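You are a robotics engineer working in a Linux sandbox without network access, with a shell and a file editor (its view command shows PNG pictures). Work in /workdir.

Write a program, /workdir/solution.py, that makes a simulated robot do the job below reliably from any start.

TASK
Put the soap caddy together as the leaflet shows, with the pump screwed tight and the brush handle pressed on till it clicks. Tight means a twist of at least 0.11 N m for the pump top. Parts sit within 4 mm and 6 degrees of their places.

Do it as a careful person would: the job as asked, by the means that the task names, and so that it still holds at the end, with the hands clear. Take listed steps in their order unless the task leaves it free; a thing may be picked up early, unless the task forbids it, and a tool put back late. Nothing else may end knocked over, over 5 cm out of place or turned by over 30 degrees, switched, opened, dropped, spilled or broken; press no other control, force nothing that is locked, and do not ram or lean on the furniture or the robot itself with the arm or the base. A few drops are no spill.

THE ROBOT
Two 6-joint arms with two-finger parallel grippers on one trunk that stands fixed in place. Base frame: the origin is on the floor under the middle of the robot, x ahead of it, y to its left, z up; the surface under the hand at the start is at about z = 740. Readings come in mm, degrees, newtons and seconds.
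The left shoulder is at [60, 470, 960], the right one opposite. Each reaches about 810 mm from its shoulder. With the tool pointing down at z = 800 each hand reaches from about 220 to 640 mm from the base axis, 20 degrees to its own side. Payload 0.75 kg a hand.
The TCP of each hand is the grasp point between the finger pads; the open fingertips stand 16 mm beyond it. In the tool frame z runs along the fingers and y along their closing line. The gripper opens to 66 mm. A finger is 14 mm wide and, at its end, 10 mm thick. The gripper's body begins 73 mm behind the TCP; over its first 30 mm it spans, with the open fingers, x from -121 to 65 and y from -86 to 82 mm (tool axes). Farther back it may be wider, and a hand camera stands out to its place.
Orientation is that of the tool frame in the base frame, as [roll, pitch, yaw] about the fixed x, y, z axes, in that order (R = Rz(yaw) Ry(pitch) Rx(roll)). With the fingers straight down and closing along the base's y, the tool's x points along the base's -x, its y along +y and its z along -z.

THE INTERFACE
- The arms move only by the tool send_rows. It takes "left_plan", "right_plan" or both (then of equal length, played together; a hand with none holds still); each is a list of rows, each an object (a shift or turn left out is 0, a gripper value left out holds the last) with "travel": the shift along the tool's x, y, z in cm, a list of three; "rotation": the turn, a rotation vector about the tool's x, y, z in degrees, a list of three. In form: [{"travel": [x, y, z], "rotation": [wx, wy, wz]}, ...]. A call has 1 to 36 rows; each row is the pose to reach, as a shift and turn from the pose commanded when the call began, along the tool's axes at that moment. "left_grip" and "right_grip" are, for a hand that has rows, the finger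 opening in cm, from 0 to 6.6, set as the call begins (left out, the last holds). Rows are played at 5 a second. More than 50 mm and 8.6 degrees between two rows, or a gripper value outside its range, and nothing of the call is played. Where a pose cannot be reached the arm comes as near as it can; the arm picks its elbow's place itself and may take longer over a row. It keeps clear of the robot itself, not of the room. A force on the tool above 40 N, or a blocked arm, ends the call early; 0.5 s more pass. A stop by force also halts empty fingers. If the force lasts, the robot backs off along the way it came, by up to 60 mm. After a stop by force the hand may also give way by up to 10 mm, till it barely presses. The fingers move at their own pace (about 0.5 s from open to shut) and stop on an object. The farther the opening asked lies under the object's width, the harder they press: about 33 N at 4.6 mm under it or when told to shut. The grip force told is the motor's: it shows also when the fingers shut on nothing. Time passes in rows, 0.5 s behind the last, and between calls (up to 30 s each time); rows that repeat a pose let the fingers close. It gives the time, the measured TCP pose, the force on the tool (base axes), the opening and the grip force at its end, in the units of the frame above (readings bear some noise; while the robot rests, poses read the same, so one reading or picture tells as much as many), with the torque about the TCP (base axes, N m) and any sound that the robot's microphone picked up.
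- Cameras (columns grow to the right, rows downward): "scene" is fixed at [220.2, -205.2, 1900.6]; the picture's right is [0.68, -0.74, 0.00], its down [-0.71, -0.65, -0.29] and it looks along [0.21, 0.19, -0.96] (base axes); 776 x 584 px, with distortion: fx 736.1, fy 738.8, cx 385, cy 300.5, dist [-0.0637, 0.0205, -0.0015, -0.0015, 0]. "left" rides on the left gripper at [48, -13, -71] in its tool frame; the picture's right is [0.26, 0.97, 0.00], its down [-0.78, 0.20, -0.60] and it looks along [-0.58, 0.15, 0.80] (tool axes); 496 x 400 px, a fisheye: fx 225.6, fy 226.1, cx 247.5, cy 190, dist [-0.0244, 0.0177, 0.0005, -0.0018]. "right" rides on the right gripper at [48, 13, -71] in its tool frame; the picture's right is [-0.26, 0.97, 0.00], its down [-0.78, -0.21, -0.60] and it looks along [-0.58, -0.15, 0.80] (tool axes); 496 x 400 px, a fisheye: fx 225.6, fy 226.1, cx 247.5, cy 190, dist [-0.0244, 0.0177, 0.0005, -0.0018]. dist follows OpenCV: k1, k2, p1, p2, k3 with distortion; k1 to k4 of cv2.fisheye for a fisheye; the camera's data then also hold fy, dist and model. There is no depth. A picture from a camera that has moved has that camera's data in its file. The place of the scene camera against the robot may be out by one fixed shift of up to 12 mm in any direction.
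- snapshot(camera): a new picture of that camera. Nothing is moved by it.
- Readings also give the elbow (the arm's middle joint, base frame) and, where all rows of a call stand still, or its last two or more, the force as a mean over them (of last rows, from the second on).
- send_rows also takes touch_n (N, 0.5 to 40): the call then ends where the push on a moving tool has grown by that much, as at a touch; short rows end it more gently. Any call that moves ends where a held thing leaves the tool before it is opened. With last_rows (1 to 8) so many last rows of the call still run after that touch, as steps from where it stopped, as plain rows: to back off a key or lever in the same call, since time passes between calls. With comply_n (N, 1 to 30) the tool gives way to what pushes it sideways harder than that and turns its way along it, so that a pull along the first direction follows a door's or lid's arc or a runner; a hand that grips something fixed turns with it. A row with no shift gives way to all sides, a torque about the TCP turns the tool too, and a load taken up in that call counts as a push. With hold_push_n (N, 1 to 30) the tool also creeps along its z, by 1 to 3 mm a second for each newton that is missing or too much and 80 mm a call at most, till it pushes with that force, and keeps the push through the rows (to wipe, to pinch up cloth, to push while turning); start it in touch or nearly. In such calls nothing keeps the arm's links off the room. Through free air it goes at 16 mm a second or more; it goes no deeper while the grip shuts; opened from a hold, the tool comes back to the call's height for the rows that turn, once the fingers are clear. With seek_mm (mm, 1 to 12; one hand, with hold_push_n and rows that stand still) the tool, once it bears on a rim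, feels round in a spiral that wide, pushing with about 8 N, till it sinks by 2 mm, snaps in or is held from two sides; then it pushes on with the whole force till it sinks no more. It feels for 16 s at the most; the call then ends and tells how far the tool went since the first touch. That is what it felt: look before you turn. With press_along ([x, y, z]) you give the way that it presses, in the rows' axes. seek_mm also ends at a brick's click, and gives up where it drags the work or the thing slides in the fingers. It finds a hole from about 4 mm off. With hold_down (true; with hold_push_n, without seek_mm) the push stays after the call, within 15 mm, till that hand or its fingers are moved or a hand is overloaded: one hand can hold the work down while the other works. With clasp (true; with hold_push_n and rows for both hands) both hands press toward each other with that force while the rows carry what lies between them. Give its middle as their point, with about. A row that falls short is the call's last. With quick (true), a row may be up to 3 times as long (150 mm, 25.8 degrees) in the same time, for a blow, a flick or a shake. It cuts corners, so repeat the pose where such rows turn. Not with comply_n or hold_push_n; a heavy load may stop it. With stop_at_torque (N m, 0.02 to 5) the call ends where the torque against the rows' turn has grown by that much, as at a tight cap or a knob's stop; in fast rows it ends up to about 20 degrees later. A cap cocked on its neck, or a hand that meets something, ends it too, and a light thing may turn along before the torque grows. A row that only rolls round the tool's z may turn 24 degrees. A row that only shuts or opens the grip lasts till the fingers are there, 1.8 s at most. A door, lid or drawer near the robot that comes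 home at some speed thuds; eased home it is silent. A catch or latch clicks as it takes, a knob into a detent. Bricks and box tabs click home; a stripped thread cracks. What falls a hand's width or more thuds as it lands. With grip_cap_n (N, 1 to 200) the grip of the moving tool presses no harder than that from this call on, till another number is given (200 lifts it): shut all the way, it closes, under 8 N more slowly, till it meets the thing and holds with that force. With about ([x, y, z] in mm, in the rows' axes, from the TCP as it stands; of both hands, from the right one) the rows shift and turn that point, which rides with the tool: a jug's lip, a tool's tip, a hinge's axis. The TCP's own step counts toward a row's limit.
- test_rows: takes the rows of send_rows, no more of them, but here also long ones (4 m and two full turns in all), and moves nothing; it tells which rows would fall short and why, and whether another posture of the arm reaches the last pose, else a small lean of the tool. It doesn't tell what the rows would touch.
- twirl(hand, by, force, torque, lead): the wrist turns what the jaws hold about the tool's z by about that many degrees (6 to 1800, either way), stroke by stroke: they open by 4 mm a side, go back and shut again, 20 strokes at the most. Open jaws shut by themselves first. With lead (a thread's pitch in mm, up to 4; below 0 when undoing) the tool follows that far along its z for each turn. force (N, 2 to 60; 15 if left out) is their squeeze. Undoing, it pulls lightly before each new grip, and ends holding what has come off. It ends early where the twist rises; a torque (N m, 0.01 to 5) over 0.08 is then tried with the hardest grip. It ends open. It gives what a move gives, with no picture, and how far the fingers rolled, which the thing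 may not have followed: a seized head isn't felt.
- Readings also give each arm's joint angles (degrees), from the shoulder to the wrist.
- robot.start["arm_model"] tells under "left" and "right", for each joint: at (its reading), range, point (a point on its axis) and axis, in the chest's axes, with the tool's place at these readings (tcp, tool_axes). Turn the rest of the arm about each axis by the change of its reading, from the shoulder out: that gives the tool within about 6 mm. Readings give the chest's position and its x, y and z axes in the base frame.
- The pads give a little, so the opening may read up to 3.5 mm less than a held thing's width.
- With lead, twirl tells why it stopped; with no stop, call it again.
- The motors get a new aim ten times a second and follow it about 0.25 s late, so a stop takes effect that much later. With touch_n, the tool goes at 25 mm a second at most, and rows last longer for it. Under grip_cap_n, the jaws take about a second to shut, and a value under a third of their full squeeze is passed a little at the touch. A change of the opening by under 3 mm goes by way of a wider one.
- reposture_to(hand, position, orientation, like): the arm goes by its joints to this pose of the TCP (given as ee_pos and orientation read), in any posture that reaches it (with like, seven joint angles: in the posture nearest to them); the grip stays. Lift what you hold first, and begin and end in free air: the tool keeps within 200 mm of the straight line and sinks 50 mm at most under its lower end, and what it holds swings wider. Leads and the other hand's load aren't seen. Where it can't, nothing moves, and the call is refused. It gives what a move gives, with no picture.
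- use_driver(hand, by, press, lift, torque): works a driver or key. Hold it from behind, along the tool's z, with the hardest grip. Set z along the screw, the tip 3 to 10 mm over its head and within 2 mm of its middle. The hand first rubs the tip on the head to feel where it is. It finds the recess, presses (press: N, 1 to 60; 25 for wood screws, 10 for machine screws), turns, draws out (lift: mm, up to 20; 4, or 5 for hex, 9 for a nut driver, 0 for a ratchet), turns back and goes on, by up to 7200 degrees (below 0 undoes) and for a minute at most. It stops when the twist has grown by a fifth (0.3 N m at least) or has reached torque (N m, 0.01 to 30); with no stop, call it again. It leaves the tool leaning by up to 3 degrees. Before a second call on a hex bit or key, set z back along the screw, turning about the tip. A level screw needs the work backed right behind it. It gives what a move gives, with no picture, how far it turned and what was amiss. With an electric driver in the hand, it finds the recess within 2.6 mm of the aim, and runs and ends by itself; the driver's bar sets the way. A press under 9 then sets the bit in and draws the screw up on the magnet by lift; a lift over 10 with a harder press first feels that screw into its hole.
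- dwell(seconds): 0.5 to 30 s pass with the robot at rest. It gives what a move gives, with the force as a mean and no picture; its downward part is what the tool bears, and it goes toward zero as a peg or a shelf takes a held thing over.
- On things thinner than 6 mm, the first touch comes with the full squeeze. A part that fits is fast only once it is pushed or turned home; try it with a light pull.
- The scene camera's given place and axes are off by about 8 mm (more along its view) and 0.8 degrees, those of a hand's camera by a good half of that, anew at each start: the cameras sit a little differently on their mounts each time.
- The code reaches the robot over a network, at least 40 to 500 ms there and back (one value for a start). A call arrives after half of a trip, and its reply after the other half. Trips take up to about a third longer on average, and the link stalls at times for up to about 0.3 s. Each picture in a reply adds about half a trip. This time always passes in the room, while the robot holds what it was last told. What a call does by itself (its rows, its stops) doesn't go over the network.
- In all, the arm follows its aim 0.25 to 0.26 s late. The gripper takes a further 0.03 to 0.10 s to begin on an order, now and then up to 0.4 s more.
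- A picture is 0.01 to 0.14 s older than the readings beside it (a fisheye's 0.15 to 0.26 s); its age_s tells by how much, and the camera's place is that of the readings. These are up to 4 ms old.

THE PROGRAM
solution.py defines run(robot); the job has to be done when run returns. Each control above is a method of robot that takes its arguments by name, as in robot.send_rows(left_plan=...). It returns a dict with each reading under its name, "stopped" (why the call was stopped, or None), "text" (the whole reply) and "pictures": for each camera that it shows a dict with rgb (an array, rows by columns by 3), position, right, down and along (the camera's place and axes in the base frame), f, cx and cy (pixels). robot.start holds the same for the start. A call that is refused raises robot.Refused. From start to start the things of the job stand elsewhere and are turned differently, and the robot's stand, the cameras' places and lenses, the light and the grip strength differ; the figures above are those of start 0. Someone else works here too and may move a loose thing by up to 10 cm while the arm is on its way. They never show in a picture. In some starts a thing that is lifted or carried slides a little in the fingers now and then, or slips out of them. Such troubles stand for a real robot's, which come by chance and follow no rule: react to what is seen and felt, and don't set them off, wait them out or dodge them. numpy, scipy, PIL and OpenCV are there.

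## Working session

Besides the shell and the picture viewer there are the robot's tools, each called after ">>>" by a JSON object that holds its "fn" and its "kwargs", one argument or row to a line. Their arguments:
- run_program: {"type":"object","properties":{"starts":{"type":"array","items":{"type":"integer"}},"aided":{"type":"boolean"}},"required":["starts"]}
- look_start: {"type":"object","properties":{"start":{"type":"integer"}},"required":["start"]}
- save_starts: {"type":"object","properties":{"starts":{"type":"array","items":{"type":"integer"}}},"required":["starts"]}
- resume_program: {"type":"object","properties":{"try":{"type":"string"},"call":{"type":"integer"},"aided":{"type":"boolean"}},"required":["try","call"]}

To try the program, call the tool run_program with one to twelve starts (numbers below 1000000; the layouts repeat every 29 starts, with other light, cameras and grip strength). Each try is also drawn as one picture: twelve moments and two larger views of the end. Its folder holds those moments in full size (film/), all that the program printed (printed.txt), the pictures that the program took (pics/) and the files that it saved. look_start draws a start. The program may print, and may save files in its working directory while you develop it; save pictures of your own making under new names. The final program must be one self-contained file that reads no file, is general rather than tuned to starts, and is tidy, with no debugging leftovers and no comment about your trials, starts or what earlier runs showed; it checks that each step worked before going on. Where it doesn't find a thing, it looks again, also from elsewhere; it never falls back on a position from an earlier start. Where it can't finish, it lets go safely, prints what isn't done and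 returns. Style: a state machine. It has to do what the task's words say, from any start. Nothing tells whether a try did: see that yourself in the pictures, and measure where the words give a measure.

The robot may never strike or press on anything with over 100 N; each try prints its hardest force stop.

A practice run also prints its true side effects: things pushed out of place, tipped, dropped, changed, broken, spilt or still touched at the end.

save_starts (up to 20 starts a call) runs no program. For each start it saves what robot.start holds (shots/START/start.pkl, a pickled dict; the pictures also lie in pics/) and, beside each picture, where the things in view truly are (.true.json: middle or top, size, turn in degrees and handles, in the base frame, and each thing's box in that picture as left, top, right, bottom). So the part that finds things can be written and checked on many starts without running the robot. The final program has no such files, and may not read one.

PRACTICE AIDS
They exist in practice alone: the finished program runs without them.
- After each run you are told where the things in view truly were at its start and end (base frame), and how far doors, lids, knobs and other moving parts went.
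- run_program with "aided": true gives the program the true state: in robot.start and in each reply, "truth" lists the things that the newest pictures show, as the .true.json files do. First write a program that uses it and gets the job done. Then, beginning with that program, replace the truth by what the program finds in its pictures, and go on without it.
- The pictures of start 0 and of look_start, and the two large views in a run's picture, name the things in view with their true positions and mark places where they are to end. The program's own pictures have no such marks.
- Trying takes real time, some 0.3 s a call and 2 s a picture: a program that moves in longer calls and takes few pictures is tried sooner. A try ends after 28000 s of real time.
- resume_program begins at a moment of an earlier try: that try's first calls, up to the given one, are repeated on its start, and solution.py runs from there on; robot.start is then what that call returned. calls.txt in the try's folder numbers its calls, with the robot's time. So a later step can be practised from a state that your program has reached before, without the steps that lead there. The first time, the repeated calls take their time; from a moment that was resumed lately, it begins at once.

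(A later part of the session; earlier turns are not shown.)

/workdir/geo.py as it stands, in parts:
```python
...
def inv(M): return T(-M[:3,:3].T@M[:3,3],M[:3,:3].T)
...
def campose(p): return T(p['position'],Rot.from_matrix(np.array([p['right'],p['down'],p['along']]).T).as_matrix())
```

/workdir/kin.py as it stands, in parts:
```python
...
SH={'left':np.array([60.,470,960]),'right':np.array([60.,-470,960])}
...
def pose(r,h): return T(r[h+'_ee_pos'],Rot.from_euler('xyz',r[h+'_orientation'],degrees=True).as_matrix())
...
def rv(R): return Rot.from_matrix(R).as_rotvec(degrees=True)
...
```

View /workdir/v/a.png

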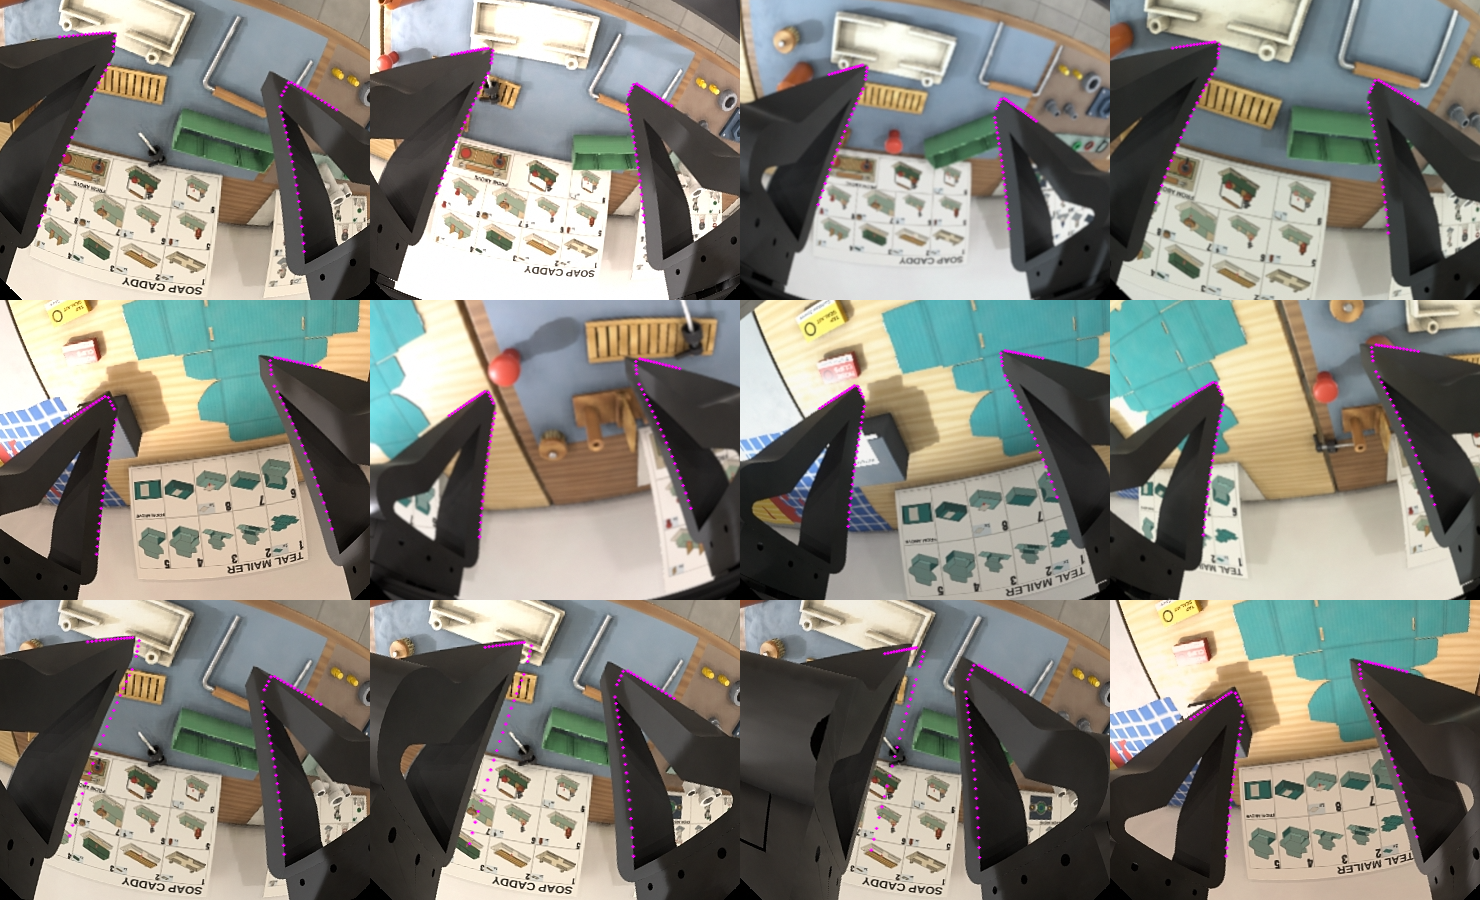

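```bash
cd /workdir; ls; cat kin.py geo.py explib.py
```

```text
ba.py
ba0.pkl
ba1.pkl
ba2.pkl
ba2.py
ba3.pkl
ba3.py
ba4.pkl
bav.py
dump.py
exp1.py
exp2.py
exp3.py
explib.py
fing.pkl
fing.py
geo.py
kin.py
mdl.py
mont.py
parts0.py
pics
runs
shots
show.py
solution.py
start0
t.py
v
import numpy as np
from scipy.spatial.transform import Rotation as Rot
def Rx(a): c,s=np.cos(np.radians(a)),np.sin(np.radians(a)); return np.array([[1,0,0],[0,c,-s],[0,s,c]])
def Ry(a): c,s=np.cos(np.radians(a)),np.sin(np.radians(a)); return np.array([[c,0,s],[0,1,0],[-s,0,c]])
def Rz(a): c,s=np.cos(np.radians(a)),np.sin(np.radians(a)); return np.array([[c,-s,0],[s,c,0],[0,0,1]])
DOWN=np.diag([-1.,1,-1])
SH={'left':np.array([60.,470,960]),'right':np.array([60.,-470,960])}
SG={'left':np.array([-1,1,1,-1,1,-1.]),'right':np.ones(6)}
LU=np.hypot(59.55,300); AU=np.degrees(np.arctan2(59.55,300)); LF=300.; LT=199.7
LO=np.array([-175,-104,2,-175,-105,-175.]); HI=np.array([175,70,178,175,126,175.])
def T(p,R):
    M=np.eye(4); M[:3,:3]=R; M[:3,3]=p; return M
def fk(h,q):
    A=Rz(q[0]); F=A@Ry(q[1]+q[2]); R=F@Rz(q[3])@Ry(q[4])@Rz(q[5])
    return T(SH[h]+LU*(A@Ry(q[1]+AU))[:,2]+LF*F[:,2]+LT*R[:,2],R)
def ik(h,M):
    R=M[:3,:3]; w=M[:3,3]-LT*R[:,2]-SH[h]; d=np.linalg.norm(w)
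    if d>LU+LF-1e-6: return None
    q0=np.degrees(np.arctan2(w[1],w[0])); el=np.degrees(np.arctan2(np.hypot(w[0],w[1]),w[2]))
    b=np.degrees(np.arccos((d*d-LU*LU-LF*LF)/(2*LU*LF))); a=np.degrees(np.arccos((LU*LU+d*d-LF*LF)/(2*LU*d)))
    q1=el-a-AU; q2=b+AU
    W=(Rz(q0)@Ry(q1+q2)).T@R
    return np.array([q0,q1,q2,np.degrees(np.arctan2(W[1,2],W[0,2])),np.degrees(np.arccos(np.clip(W[2,2],-1,1))),np.degrees(np.arctan2(W[2,1],-W[2,0]))])
def pose(r,h): return T(r[h+'_ee_pos'],Rot.from_euler('xyz',r[h+'_orientation'],degrees=True).as_matrix())
def joints(r,h): return np.array(r[h+'_joint angles'])[[0,1,3,4,5,6]]*SG[h]
def rv(R): return Rot.from_matrix(R).as_rotvec(degrees=True)
def ev(w): return Rot.from_rotvec(w,degrees=True).as_matrix()
from kin import *
import cv2
from scipy.spatial import ConvexHull
def apply(M,P): return P@M[:3,:3].T+M[:3,3]
def inv(M): return T(-M[:3,:3].T@M[:3,3],M[:3,:3].T)
def unit(v): return v/(np.linalg.norm(v,axis=-1,keepdims=True)+1e-12)
I4=np.eye(4)
def project(cam,P):
    x,y,z=P[...,0],P[...,1],P[...,2]; k=cam['dist']
    if cam['model']=='fisheye':
        r=np.hypot(x,y)+1e-9; t=np.arctan2(r,z); t2=t*t
        s=t*(1+t2*(k[0]+t2*(k[1]+t2*(k[2]+t2*k[3]))))/r; u,v=x*s,y*s
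    else:
        x,y=x/z,y/z; r2=x*x+y*y; s=1+r2*(k[0]+r2*(k[1]+r2*k[4]))
        u,v=x*s+2*k[2]*x*y+k[3]*(r2+2*x*x),y*s+k[2]*(r2+2*y*y)+2*k[3]*x*y
    return np.stack([cam['f']*u+cam['cx'],cam['fy']*v+cam['cy']],-1)
def unproject(cam,uv):
    uv=np.asarray(uv,float); a=(uv-[cam['cx'],cam['cy']])/[cam['f'],cam['fy']]; b=a.copy()
    for _ in range(10):
        if cam['model']=='fisheye':
            t=np.linalg.norm(b,axis=-1,keepdims=True)+1e-9; d=np.concatenate([b*np.sin(t)/t,np.cos(t)],-1)
        else: d=unit(np.concatenate([b,np.ones_like(b[...,:1])],-1))
        b=b+(uv-project(cam,d))/[cam['f'],cam['fy']]
    return d
def campose(p): return T(p['position'],Rot.from_matrix(np.array([p['right'],p['down'],p['along']]).T).as_matrix())
import pickle, time
np.set_printoptions(precision=1,suppress=True,linewidth=200)
CAM={'left':T([48.2,-12.8,-70.0],ev([-31.2,-23.95,72.45])),'right':T([47.9,12.9,-70.6],ev([-25.7,-33.37,100.8]))}
class B:
    def __init__(s,robot):
        s.robot=robot; s.r=robot.start; s.log=[]; s.mlog=[]
        s.cmd={h:pose(s.r,h) for h in SH}
    def rows(s,h,Ms,grip=None,**kw):
        I=np.linalg.inv(s.cmd[h]); rows=[]
        for M in Ms:
            D=I@M; rows.append({'travel':list(map(float,D[:3,3]/10)),'rotation':list(map(float,rv(D[:3,:3])))})
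        a={h+'_plan':rows}
        if grip is not None: a[h+'_grip']=grip/10
        t=time.time(); t0=s.r['time_s']
        s.r=s.robot.send_rows(**a,**kw); s.cmd[h]=Ms[-1]
        s.mlog.append(dict(h=h,rows=Ms,kw=kw,r={k:v for k,v in s.r.items() if k not in('pictures','truth')}))
        M=pose(s.r,h)
        print(len(Ms),Ms[-1][:3,3],'at',M[:3,3],'dq',np.round(joints(s.r,h)-ik(h,Ms[-1]),2).tolist(),'F',s.r[h+'_wrist_force'],s.r['stopped'],s.r['time_s'])
        return s.r
    def jmove(s,h,M,grip=None,step=35,astep=7,hold=0,**kw):
        q0=ik(h,s.cmd[h]); q1=ik(h,M)
        for n in range(1,200):
            Ms=[fk(h,q0+(q1-q0)*i/n) for i in range(n+1)]
            if all(np.linalg.norm(a[:3,3]-b[:3,3])<step and np.linalg.norm(rv(a[:3,:3].T@b[:3,:3]))<astep for a,b in zip(Ms,Ms[1:])): break
        Ms=Ms[1:]+[Ms[-1]]*hold
        for i in range(0,len(Ms),36): s.rows(h,Ms[i:i+36],grip,**kw)
    def snap(s,c,tag=''):
        t=time.time()
        r=s.robot.snapshot(camera=c)
        print('snap',len(s.log),c,tag,round(time.time()-t,1))
        s.log.append(dict(cam=c,pic=r['pictures'][c],truth=r.get('truth'),state={k:v for k,v in s.r.items() if k not in('pictures','truth')},tag=tag))
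        return r
    def save(s,name='log.pkl'):
        pickle.dump(dict(log=s.log,mlog=s.mlog,start=s.robot.start),open(name,'wb'))
def ok(h,M,m=3):
    q=ik(h,M)
    return q is not None and np.all(q>LO+m) and np.all(q<HI-m) and q[2]>30 and abs(q[3])<120 and q[4]>15
def viewpose(h,P,az,el,d,zmin=860):
    # camera at distance d from P, seen from azimuth az / elevation el
    P=np.array(P,float); c=P+d*np.array([np.cos(np.radians(el))*np.cos(np.radians(az)),np.cos(np.radians(el))*np.sin(np.radians(az)),np.sin(np.radians(el))])
    best=None
    for yaw in range(-180,180,10):
      for pit in range(-60,31,10):
        for rol in (-30,-15,0,15,30):
            R=Rz(yaw)@Ry(pit)@Rx(rol)@DOWN; M=T(c-R@CAM[h][:3,3],R)
            v=R.T@(P-c)/d
            a=np.degrees(np.arccos(v@np.array([-0.26,0,0.965])))
            if a>22 or not ok(h,M): continue
            pts=np.array([[0,45,16],[0,-45,16],[-121,0,-73],[65,0,-73],[0,86,-73],[0,-86,-73]])@R.T+M[:3,3]
            if pts[:,2].min()<zmin or pts[:,0].max()>700: continue
            cost=a+abs(rol)*.2+abs(pit)*.1+abs(yaw)*.05
            if best is None or cost<best[0]: best=(cost,M)
```

```bash
cd /workdir; cat mdl.py parts0.py; cat fing.py
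```

```text
# modelling tool: parametric wireframes fitted to pictures (dev only)
from geo import *
import itertools
class Shape:
    def __init__(s): s.pl=[]; s.P=[]; s.Tn=[]; s.tag=[]; s.rings=[]
    def solid(s,V):
        e=ConvexHull(np.array(V,float)).equations; _,i=np.unique(np.round(e,4),axis=0,return_index=True); s.pl.append(e[i]); return s
    def line(s,a,b,n,tag=''):
        a,b=np.array(a,float),np.array(b,float); f=(np.arange(n)+.5)/n
        s.P+=list(a+f[:,None]*(b-a)); s.Tn+=[unit(b-a)]*n; s.tag+=[tag]*n
    def circle(s,r,z,M=I4,n=24,tag=''):
        a=np.arange(n)*2*np.pi/n
        s.P+=list(apply(M,np.c_[r*np.cos(a),r*np.sin(a),z+0*a])); s.Tn+=list(np.c_[-np.sin(a),np.cos(a),0*a]@M[:3,:3].T); s.tag+=[tag]*n
    def box(s,lo,hi,n=(8,4,3),tag='',edges=True,M=I4):
        V=np.array(list(itertools.product(*zip(lo,hi))),float); s.solid(apply(M,V))
        if edges:
            for i in range(8):
                for k,bit in enumerate((4,2,1)):
                    if not i&bit and n[k]: s.line(apply(M,V[i]),apply(M,V[i|bit]),n[k],tag)
    def cone(s,r0,z0,r1,z1,M=I4,n=4,tag=''):
        a=np.arange(16)*np.pi/8
        s.solid(apply(M,np.r_[np.c_[r0*np.cos(a),r0*np.sin(a),z0+0*a],np.c_[r1*np.cos(a),r1*np.sin(a),z1+0*a]]))
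        for f in (np.arange(n)+.5)/n: s.rings.append((M,r0+f*(r1-r0),z0+f*(z1-z0),(r1-r0)/(z1-z0),tag))
    def samples(s,C):
        P=list(s.P); Tn=list(s.Tn); tag=list(s.tag)
        for M,r,z,k,t in s.rings:
            c=apply(inv(M),C); rho=np.hypot(c[0],c[1]); cs=(r-k*(z-c[2]))/rho
            for sg in (-1,1):
                ph=np.arctan2(c[1],c[0])+sg*np.arccos(np.clip(cs,-1,1))
                P.append(apply(M,np.array([r*np.cos(ph),r*np.sin(ph),z]))); Tn.append(M[:3,:3]@unit(np.array([k*np.cos(ph),k*np.sin(ph),1]))); tag.append(t if abs(cs)<.98 else 'X')
        return np.array(P),np.array(Tn),np.array(tag)
def hidden(planes,C,P,tol=.25):
    D=P-C; out=np.zeros(len(P),bool)
    for e in planes:
        num=-(e[:,:3]@C+e[:,3]+tol); den=D@e[:,:3].T
        with np.errstate(divide='ignore',invalid='ignore'): t=num/den
        t0=np.where(den<0,t,0).max(1); t1=np.where(den>=0,t,1).min(1)
        out|=np.maximum(t0,0)<np.minimum(t1,1)
    return out
def xplanes(pl,M):
    I=inv(M); return [e@I for e in pl]
def profile(img,uv,nrm,R,step=.5):
    d=np.arange(-R-2,R+2.01,step); t=np.c_[-nrm[:,1],nrm[:,0]]; acc=0
    for o in (-1,0,1):
        g=(uv[:,None]+d[None,:,None]*nrm[:,None]+o*t[:,None]).astype(np.float32)
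        acc=acc+cv2.remap(img,g[...,0],g[...,1],cv2.INTER_LINEAR,borderMode=cv2.BORDER_REPLICATE)/3
    g=np.linalg.norm(acc[:,3:]-acc[:,:-3],axis=2); return (d[3:]+d[:-3])/2,g
def match(img,uv,nrm,R,sig):
    d,g=profile(img,uv,nrm,R); pk=(g[:,1:-1]>g[:,:-2])&(g[:,1:-1]>=g[:,2:])
    off=d[1:-1]+.25*(g[:,:-2]-g[:,2:])/(g[:,:-2]-2*g[:,1:-1]+g[:,2:]-1e-6)
    st=g[:,1:-1]**2/(g[:,1:-1]**2+25**2)
    sc=np.where(pk,st*np.exp(-.5*(np.clip(off,-99,99)/sig)**2),0); i=sc.argmax(1); r=np.arange(len(i))
    return off[r,i],sc[r,i]
def normals(cam,Ci,P,Tn):
    uv=project(cam,apply(Ci,P)); t=unit(project(cam,apply(Ci,P+.1*Tn))-uv); return uv,np.c_[-t[:,1],t[:,0]]
def draw(pic,items,C,f=2,crop=None,mask=None):
    im=cv2.resize(pic['rgb'][...,::-1],None,fx=f,fy=f,interpolation=cv2.INTER_CUBIC); Ci=inv(C)
    pl=sum([xplanes(s.pl,M) for s,M in items],[])
    for s,M in items:
        P,Tn,tag=s.samples(apply(inv(M),C[:3,3])); P=apply(M,P); Tn=Tn@M[:3,:3].T
        k=~hidden(pl,C[:3,3],P)&(tag!='X')&(apply(Ci,P)[:,2]>5); uv,n=normals(pic,Ci,P[k],Tn[k])
        for u,m in zip((uv+.5)*f-.5,n):
            t=np.array([m[1],-m[0]])*2; cv2.line(im,tuple(np.round((u-t)*16).astype(int)),tuple(np.round((u+t)*16).astype(int)),(255,0,255),1,cv2.LINE_AA,4)
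    return im
from mdl import *
DIM=dict(
 dish=dict(pt=6,x0=-113,x1=113,y0=-52,y1=52,cy=-15,ix=101.5,iy=30.5,ox=107,oy=36,wz=24,ch=2.5,cz=20,gap=30,sx=79,sy=36,sr=11,sz=36,hr=5.5,hz=34,cr=7),
 grid=dict(a=100,b=29,h=8,rail=23,pitch=17,gap=2.2,sh=8),
 frame=dict(a=100,b=29,h=60,ia=97,ib=26,sx=40,sw=3.2,rw=5.7,ry=22.5,rz=58),
 part=dict(t=2.5,w=25.5,h=74),
 stand=dict(a=70,b=30,t=8,px=45,pr=10,pz=82,hr=5,s1=-50,s2=-5,bw=9,bz=24,bb=28),
 bottle=dict(r=24.5,z1=80,r2=12,z2=93,nr=11.5,h=110,hr=9),
 head=dict(r=24,z0=18,z1=30,sr=5,h=42,br=21),
 handle=dict(r0=13,r1=12,r2=12,r3=13,r4=17,r5=19.5,r6=20,r7=18.5,r8=14,r9=7),
 rail=dict(x=79,r=5,gr=9,gx=56,z=135,bend=12,z0=0),
 pump=dict(tr=3,cr=15,c0=55,c1=75,sr=5,h0=88,h1=102,hr=11,ny=-36,nw=4,n0=94,n1=102,z0=0,ir=12),
)
def dish(pt,x0,x1,y0,y1,cy,ix,iy,ox,oy,wz,ch,cz,gap,sx,sy,sr,sz,hr,hz,cr):
    s=Shape(); s.box((x0,y0,0),(x1,y1,pt),(24,12,0),'plate')
    for a in (-1,1):
        s.solid([(a*x,cy+b*oy,z) for x,z in ((ox,pt),(ix,pt),(ix,cz),(ix+ch,wz),(ox,wz)) for b in (-1,1)])
        s.line((a*ox,cy-oy,wz),(a*ox,cy+oy,wz),8,'wo'); s.line((a*ix,cy-iy,cz),(a*ix,cy+iy,cz),8,'wi')
        for b in (-1,1):
            s.solid([(a*x,cy+b*y,z) for y,z in ((oy,pt),(iy,pt),(iy,cz),(iy+ch,wz),(oy,wz)) for x in (gap,ox)])
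            s.line((a*gap,cy+b*oy,wz),(a*ox,cy+b*oy,wz),8,'wo'); s.line((a*gap,cy+b*iy,cz),(a*ix,cy+b*iy,cz),8,'wi')
            s.line((a*gap,cy+b*oy,pt),(a*gap,cy+b*oy,wz),3,'we'); s.line((a*gap,cy+b*iy,pt),(a*gap,cy+b*iy,cz),3,'we')
            s.line((a*gap,cy+b*oy,wz),(a*gap,cy+b*(iy+ch),wz),2,'we')
        M=T([a*sx,sy,0],np.eye(3)); s.cone(sr,pt,sr,sz,M,4,'so'); s.circle(sr,sz,M,20,'so'); s.circle(cr,sz,M,16,'cs')
    return s
def grid(a,b,h,rail,pitch,gap,sh):
    s=Shape(); s.box((-a,-b,0),(a,b,h),(24,8,0),'o')
    for i in range(11):
        for g in (-gap,gap): s.line(((i-5)*pitch+g,-rail+3,sh),((i-5)*pitch+g,rail-3,sh),3,'slot')
    return s
def frame(a,b,h,ia,ib,sx,sw,rw,ry,rz):
    s=Shape()
    for u in (-1,1):
        s.box((-a,u*ib,0),(a,u*b,h),edges=False); s.box((u*ia,-b,0),(u*a,b,h),edges=False)
        for z in (0,h):
            s.line((-a,u*b,z),(a,u*b,z),20,'o'); s.line((u*a,-b,z),(u*a,b,z),8,'o'); s.line((-ia,u*ib,z),(ia,u*ib,z),20,'i'); s.line((u*ia,-ib,z),(u*ia,ib,z),8,'i')
        for v in (-1,1):
            s.line((u*a,v*b,0),(u*a,v*b,h),6,'o')
            for w in (-1,1):
                s.box((u*sx+w*sw,v*ry,0),(u*sx+w*rw,v*ib,rz),(1,1,0),'rib')
    return s
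def part(t,w,h):
    s=Shape(); s.box((-t,-w,0),(t,w,h),(1,8,8),'o'); return s
def stand(a,b,t,px,pr,pz,hr,s1,s2,bw,bz,bb):
    s=Shape(); s.box((-a,-b,0),(a,b,t),(14,8,0),'o'); M=T([px,0,0],np.eye(3))
    s.cone(pr,t,pr,pz,M,8,'post'); s.circle(pr,pz,M,16,'post'); s.circle(hr,pz,M,12,'hole')
    for x in (s1,s2):
        s.box((x-2.5,-25.5,8),(x+2.5,25.5,82),(1,8,8),'part'); s.box((x-bw,-bb,t),(x+bw,bb,bz),(2,6,2),'blk')
    return s
def bottle(r,z1,r2,z2,nr,h,hr):
    s=Shape(); s.cone(r,0,r,z1,n=12,tag='b'); s.circle(r,0,tag='bot'); s.circle(r,z1,tag='sh'); s.cone(r,z1,r2,z2,n=3,tag='c'); s.cone(nr,z2,nr,h,tag='n'); s.circle(nr,h,tag='top'); s.circle(hr,h,tag='hole'); return s
def head(r,z0,z1,sr,h,br):
    s=Shape(); s.cone(br,0,br,z0,n=2,tag='X'); s.cone(r,z0,r,z1,n=3,tag='d'); s.circle(r,z0,tag='d0'); s.circle(r,z1,n=32,tag='d1'); s.cone(sr,z1,sr,h,tag='s'); s.circle(sr,h,n=12,tag='st'); return s
HZ=[0,8,16,23,30,36,42,48,53,55]
def handle(**k):
    s=Shape(); r=[k[f'r{i}'] for i in range(10)]
    for i in range(9): s.cone(r[i],HZ[i],r[i+1],HZ[i+1],n=3,tag='h')
    for i in range(10): s.circle(r[i],HZ[i],tag='h' if i==0 else 'X')
    return s
def rail(x,r,gr,gx,z,bend,z0):
    s=Shape()
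    for u in (-1,1):
        M=T([u*x,0,0],np.eye(3)); s.cone(r,z0,r,z-bend,M,14,'leg'); s.circle(r,z0,M,8,'tip')
    M=T([0,0,z],Ry(90)); s.cone(gr,-gx,gr,gx,M,14,'g'); s.circle(gr,gx,M,12,'ge'); s.circle(gr,-gx,M,12,'ge'); s.cone(r,gx,r,x-bend,M,2,'bar'); s.cone(r,bend-x,r,-gx,M,2,'bar'); return s
def pump(tr,cr,c0,c1,sr,h0,h1,hr,ny,nw,n0,n1,z0,ir):
    s=Shape(); s.cone(tr,z0,tr,c0,n=10,tag='t'); s.circle(tr,z0,n=8,tag='t'); s.cone(cr,c0,cr,c1,n=5,tag='c'); s.circle(cr,c0,tag='c0'); s.circle(cr,c1,tag='c1')
    s.cone(sr,c1,sr,h0,n=3,tag='s'); s.cone(hr,h0,hr,h1,n=3,tag='h'); s.circle(hr,h0,tag='h0'); s.circle(hr,h1,tag='h1'); s.box((-nw,ny,n0),(nw,0,n1),(2,6,2),'n'); return s
def make(n,**k): return globals()[n](**{**DIM[n],**k})
from mdl import *
import pickle
from scipy.optimize import least_squares
from scipy.sparse import lil_matrix
np.set_printoptions(precision=2,suppress=True,linewidth=200)
L=pickle.load(open('runs/005_start0/log.pkl','rb'))['log']
CAM={'left':T([48.2,-12.8,-70.0],ev([-31.2,-23.95,72.45])),'right':T([47.9,12.9,-70.6],ev([-25.7,-33.37,100.8]))}
# points: tip near, tip far, base far, near outer tip, near outer knee
p0=np.array([[12,-.65,9.95],[4.77,-1.89,8.17],[-13.5,4,-56],[12,1,9.95],[21.6,18.2,-36.8]])+[-2.8,0,4.7]
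def edges(p,w):
    P=[];Tn=[];S=[]
    for sg in (-1,1):
        q=(p+[0,w/2,0])*[1,sg,1]
        for a,b,f0,f1,n,s in ((0,1,.25,.75,4,1),(1,2,.04,.85,20,1),(3,4,.04,.5,14,-1)):
            f=np.linspace(f0,f1,n); P+=list(q[a]+f[:,None]*(q[b]-q[a])); Tn+=[unit(q[b]-q[a])*s*sg]*n
    return np.array(P),np.array(Tn)
views=[]
for s in range(40):
    d=pickle.load(open(f'shots/{s}/start.pkl','rb'))
    for h in SH: views.append((s,h,d['pictures'][h],d[h+'_gripper_width']))
for i in (1,2,3,30,31,32): views.append((0,L[i]['cam'],L[i]['pic'],L[i]['state'][L[i]['cam']+'_gripper_width']))
keys=sorted({v[:2] for v in views}); X={k:np.zeros(6) for k in keys}; p=p0.copy()
cam=lambda k,x:T(CAM[k[1]][:3,3]+x[:3],ev(x[3:])@CAM[k[1]][:3,:3])
G=np.array(list(itertools.product(np.arange(-13,13.1,1.),np.arange(-10,10.1,1.),np.arange(-13,13.1,1.))))
def lum(pic): return cv2.GaussianBlur(np.log(pic['rgb'].max(2).astype(np.float32)+15),(0,0),1)
def coarse():
  for s,h,pic,w in views[:80]:
    P,Tn=edges(p,w); Ci=inv(CAM[h]); uv,n=normals(pic,Ci,P,Tn); g=lum(pic)
    U=project(pic,apply(Ci,P[None]-G[:,None])).astype(np.float32); n=n.astype(np.float32)
    a=cv2.remap(g,*np.moveaxis(U+2*n,-1,0),1); b=cv2.remap(g,*np.moveaxis(U-2*n,-1,0),1)
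    sc=np.tanh((a-b)*2*np.sign(SGN)).mean(1); X[s,h]=np.r_[G[sc.argmax()],0,0,0]
SGN=1
P,Tn=edges(p,66); uv,n=normals(views[0][2],inv(CAM['left']),P,Tn); print(uv[[1,10,30,39,48,68]],n[[1,10,30,39,48,68]])
SGN=np.sign(n[10,0]); coarse(); print(np.mean([X[k][:3] for k in keys],0),np.std([X[k][:3] for k in keys],0))
for it in range(4):
    obs=[]
    for s,h,pic,w in views:
        P,Tn=edges(p,w); uv,n=normals(pic,inv(cam((s,h),X[s,h])),P,Tn); off,sc=match(pic['rgb'].astype(np.float32),uv,n,4,2); obs.append((uv+off[:,None]*n,n,sc))
    def res(x):
        pp=x[:15].reshape(5,3); o=[]; xs=x[15:].reshape(-1,6)
        for (s,h,pic,w),(uv,n,sc) in zip(views,obs):
            o.append(((project(pic,apply(inv(cam((s,h),xs[keys.index((s,h))])),edges(pp,w)[0]))-uv)*n).sum(1)*np.sqrt(sc)/.4)
        return np.r_[np.concatenate(o),((xs/[3,3,3,.3,.3,.3]).ravel()),(x[:15]-p0.ravel())/3]
    m=len(obs[0][0]); A=lil_matrix((m*len(views)+6*len(keys)+15,15+6*len(keys)))
    for j,v in enumerate(views): A[j*m:(j+1)*m,:15]=1; k=keys.index(v[:2]); A[j*m:(j+1)*m,15+6*k:21+6*k]=1
    for j in range(6*len(keys)): A[m*len(views)+j,15+j]=1
    for j in range(15): A[m*len(views)+6*len(keys)+j,j]=1
    x=np.r_[p.ravel(),np.ravel([X[k] for k in keys])]
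    from scipy.optimize._numdiff import approx_derivative,group_columns
    for _ in range(3):
        r=res(x); J=approx_derivative(res,x,sparsity=(A,group_columns(A)),abs_step=1e-3,method='2-point').toarray(); w=np.ones(len(r)); w[:m*len(views)]=1/(1+r[:m*len(views)]**2/2)
        x=x-np.linalg.solve(J.T@(J*w[:,None]),J.T@(w*r))
    p=x[:15].reshape(5,3); X=dict(zip(keys,x[15:].reshape(-1,6)))
    print(np.median(np.abs(r[:m*len(views)]))*.4)
print(p)
for h in SH: a=np.array([X[k] for k in keys if k[1]==h]); print(h,a.mean(0),a.std(0),X[0,h])
pickle.dump((p,X),open('fing.pkl','wb'))

ims=[]
for s_,h,pic,w in views[:18:2][:4]+views[1:9:2]+views[80:84]:
    P,Tn=edges(p,w); uv,n=normals(pic,inv(cam((s_,h),X[s_,h])),P,Tn); im=pic['rgb'][...,::-1].copy()
    for u in uv: cv2.circle(im,tuple(np.round(u*16).astype(int)),16,(255,0,255),-1,cv2.LINE_AA,4)
    ims.append(im[80:380,60:430])
cv2.imwrite('v/a.png',np.vstack([np.hstack(ims[i:i+4]) for i in (0,4,8)]))
```

```bash
cd /workdir; cat dump.py show.py; python dump.py 1 | head -30; python - <<'E'
import pickle
from geo import *
np.set_printoptions(precision=2,suppress=True,linewidth=200)
for s in (0,1,2,3,30):
    d=pickle.load(open(f'shots/{s}/start.pkl','rb'))
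    for h in SH:
        M=inv(pose(d,h))@campose(d['pictures'][h]); print(s,h,M[:3,3],rv(M[:3,:3]),d['pictures'][h]['f'],d['pictures'][h]['rgb'].shape)
    p=d['pictures']['scene']; print(p['position'],p['along'],p['f'],p['rgb'].shape)
print({k:v for k,v in d['pictures']['left'].items() if k!='rgb'})
print(list(d.keys()))
E
```

```text
import json,sys,pickle
for s in map(int,sys.argv[1:]):
    d=pickle.load(open(f'shots/{s}/start.pkl','rb'))
    print('== start',s,'L',d['left_ee_pos'],'R',d['right_ee_pos'],'cam',d['pictures']['scene']['position'], d['pictures']['scene']['f'])
    seen={}
    for c in ['scene','left','right']:
        for t in json.load(open(f'shots/{s}/pics/000_{c}.true.json'))['things']:
            if 'size' in t and 'mailer' not in t['name']:
                seen[(t['name'],tuple(t['centre']))]=t
    for k,t in sorted(seen.items()):
        print('  %-18s'%t['name'],t['centre'],t['size'],t['yaw'],t['tilt'],t['foot_top_z'])
import pickle,sys,cv2,numpy as np
L=pickle.load(open(sys.argv[1],'rb'))['log']; f=float(sys.argv[2]); nc=int(sys.argv[3])
ims=[]
for i in map(int,sys.argv[4:]):
    im=L[i]['pic']['rgb'][...,::-1]
    im=cv2.resize(im,(int(496*f),int(400*f)),interpolation=cv2.INTER_CUBIC)
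    cv2.putText(im,f"{i} {L[i]['tag']}",(5,20),0,0.6,(0,255,255),2); ims.append(im)
while len(ims)%nc: ims.append(ims[0]*0)
cv2.imwrite('v/a.png',np.vstack([np.hstack(ims[i:i+nc]) for i in range(0,len(ims),nc)]))
== start 1 L [262.5, 120.2, 1067.4] R [393.1, -136.2, 952.1] cam [ -33.9  -74.4 2079.3] 740.3
  bamboo grid        [456.0, -7.0, 744.0] [200.0, 58.0, 8.0] -95.0 0 [740.0, 748.0]
  bamboo partition   [559.0, -71.0, 785.0] [5.0, 51.0, 74.0] -93.0 0 [748.0, 822.0]
  bamboo partition   [562.0, -26.0, 785.0] [5.0, 51.0, 74.0] -93.0 0 [748.0, 822.0]
  brush handle       [443.0, -214.0, 767.0] [40.0, 40.0, 55.0] -131.0 0 [740.0, 795.0]
  brush head         [608.0, -194.0, 761.0] [48.0, 48.0, 42.0] -63.0 0 [740.0, 782.0]
  caddy frame        [529.0, 343.0, 770.0] [200.0, 58.0, 60.0] -76.0 0 [740.0, 800.0]
  cloth rail         [357.0, 317.0, 747.0] [168.0, 18.0, 144.0] -97.0 88 [735.0, 758.0]
  drip dish          [321.0, 90.0, 758.0] [226.0, 104.0, 36.0] -85.0 0 [740.0, 776.0]
  parts stand        [559.0, -76.0, 781.0] [140.0, 60.0, 82.0] -93.0 0 [740.0, 822.0]
  pump top           [435.0, 24.0, 764.0] [30.0, 51.0, 102.0] 151.0 99 [737.0, 791.0]
  soap bottle        [285.0, -160.0, 795.0] [49.0, 49.0, 110.0] 145.0 0 [740.0, 850.0]
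0 left [ 47.91 -12.83 -70.16] [-31.14 -23.99  72.59] 225.6 (400, 496, 3)
0 right [ 48.74  12.75 -70.6 ] [-25.56 -33.39 100.91] 225.6 (400, 496, 3)
[ 220.2 -205.2 1900.6] [ 0.21  0.19 -0.96] 736.1 (584, 776, 3)
1 left [ 47.86 -12.21 -69.74] [-31.32 -23.95  72.35] 225.6 (400, 496, 3)
1 right [ 48.1   11.79 -70.37] [-25.87 -33.4  100.79] 225.6 (400, 496, 3)
[ -33.9  -74.4 2079.3] [ 0.34  0.11 -0.94] 740.3 (584, 776, 3)
2 left [ 48.44 -12.61 -70.02] [-31.11 -23.9   72.41] 225.6 (400, 496, 3)
2 right [ 47.56  13.05 -70.54] [-25.65 -33.27 100.71] 225.6 (400, 496, 3)
[ 193.1  -77.2 1930.9] [ 0.2   0.13 -0.97] 664.9 (584, 776, 3)
3 left [ 48.55 -12.76 -69.57] [-31.25 -23.94  72.37] 225.6 (400, 496, 3)
3 right [ 47.29  13.37 -70.5 ] [-25.76 -33.39 100.76] 225.6 (400, 496, 3)
[ 150.    67.2 1762.4] [ 0.28  0.01 -0.96] 701.5 (584, 776, 3)
30 left [ 48.43 -12.78 -69.63] [-31.08 -24.05  72.36] 225.6 (400, 496, 3)
30 right [ 47.64  13.03 -70.44] [-25.68 -33.36 100.77] 225.6 (400, 496, 3)
[ 110.7 -183.6 1910.7] [ 0.29  0.22 -0.93] 740.3 (584, 776, 3)
{'position': array([ 310.9,  200.4, 1126.1]), 'right': array([-0.26,  0.97,  0.01]), 'down': array([0.78, 0.2 , 0.59]), 'along': array([ 0.57,  0.16, -0.81]), 'f': 225.6, 'cx': 247.5, 'cy': 190.0, 'fy': 226.1, 'dist': array([-0.02,  0.02,  0.  , -0.  ]), 'model': 'fisheye', 'age_s': 0.229}
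['stopped', 'text', 'time_s', 'left_ee_pos', 'left_orientation', 'left_wrist_force', 'left_moment', 'left_gripper_width', 'left_grip_force', 'left_joint angles', 'left_elbow', 'right_ee_pos', 'right_orientation', 'right_wrist_force', 'right_moment', 'right_gripper_width', 'right_grip_force', 'right_joint angles', 'right_elbow', 'chest position', 'chest axes', 'pictures', 'arm_model']
```

```bash
cd /workdir; python - <<'E'
import pickle,cv2,numpy as np
L=pickle.load(open('runs/005_start0/log.pkl','rb'))['log']
a=L[36]['pic']['rgb'][...,::-1]
ims=[L[i]['pic']['rgb'][...,::-1] for i in (9,14,40,44)]
b=np.vstack([np.hstack(ims[:2]),np.hstack(ims[2:])])
a=cv2.copyMakeBorder(a,0,800-584,0,0,cv2.BORDER_CONSTANT)
cv2.imwrite('v/a.png',np.hstack([a,b]))
E
```

```text
(no output)
```

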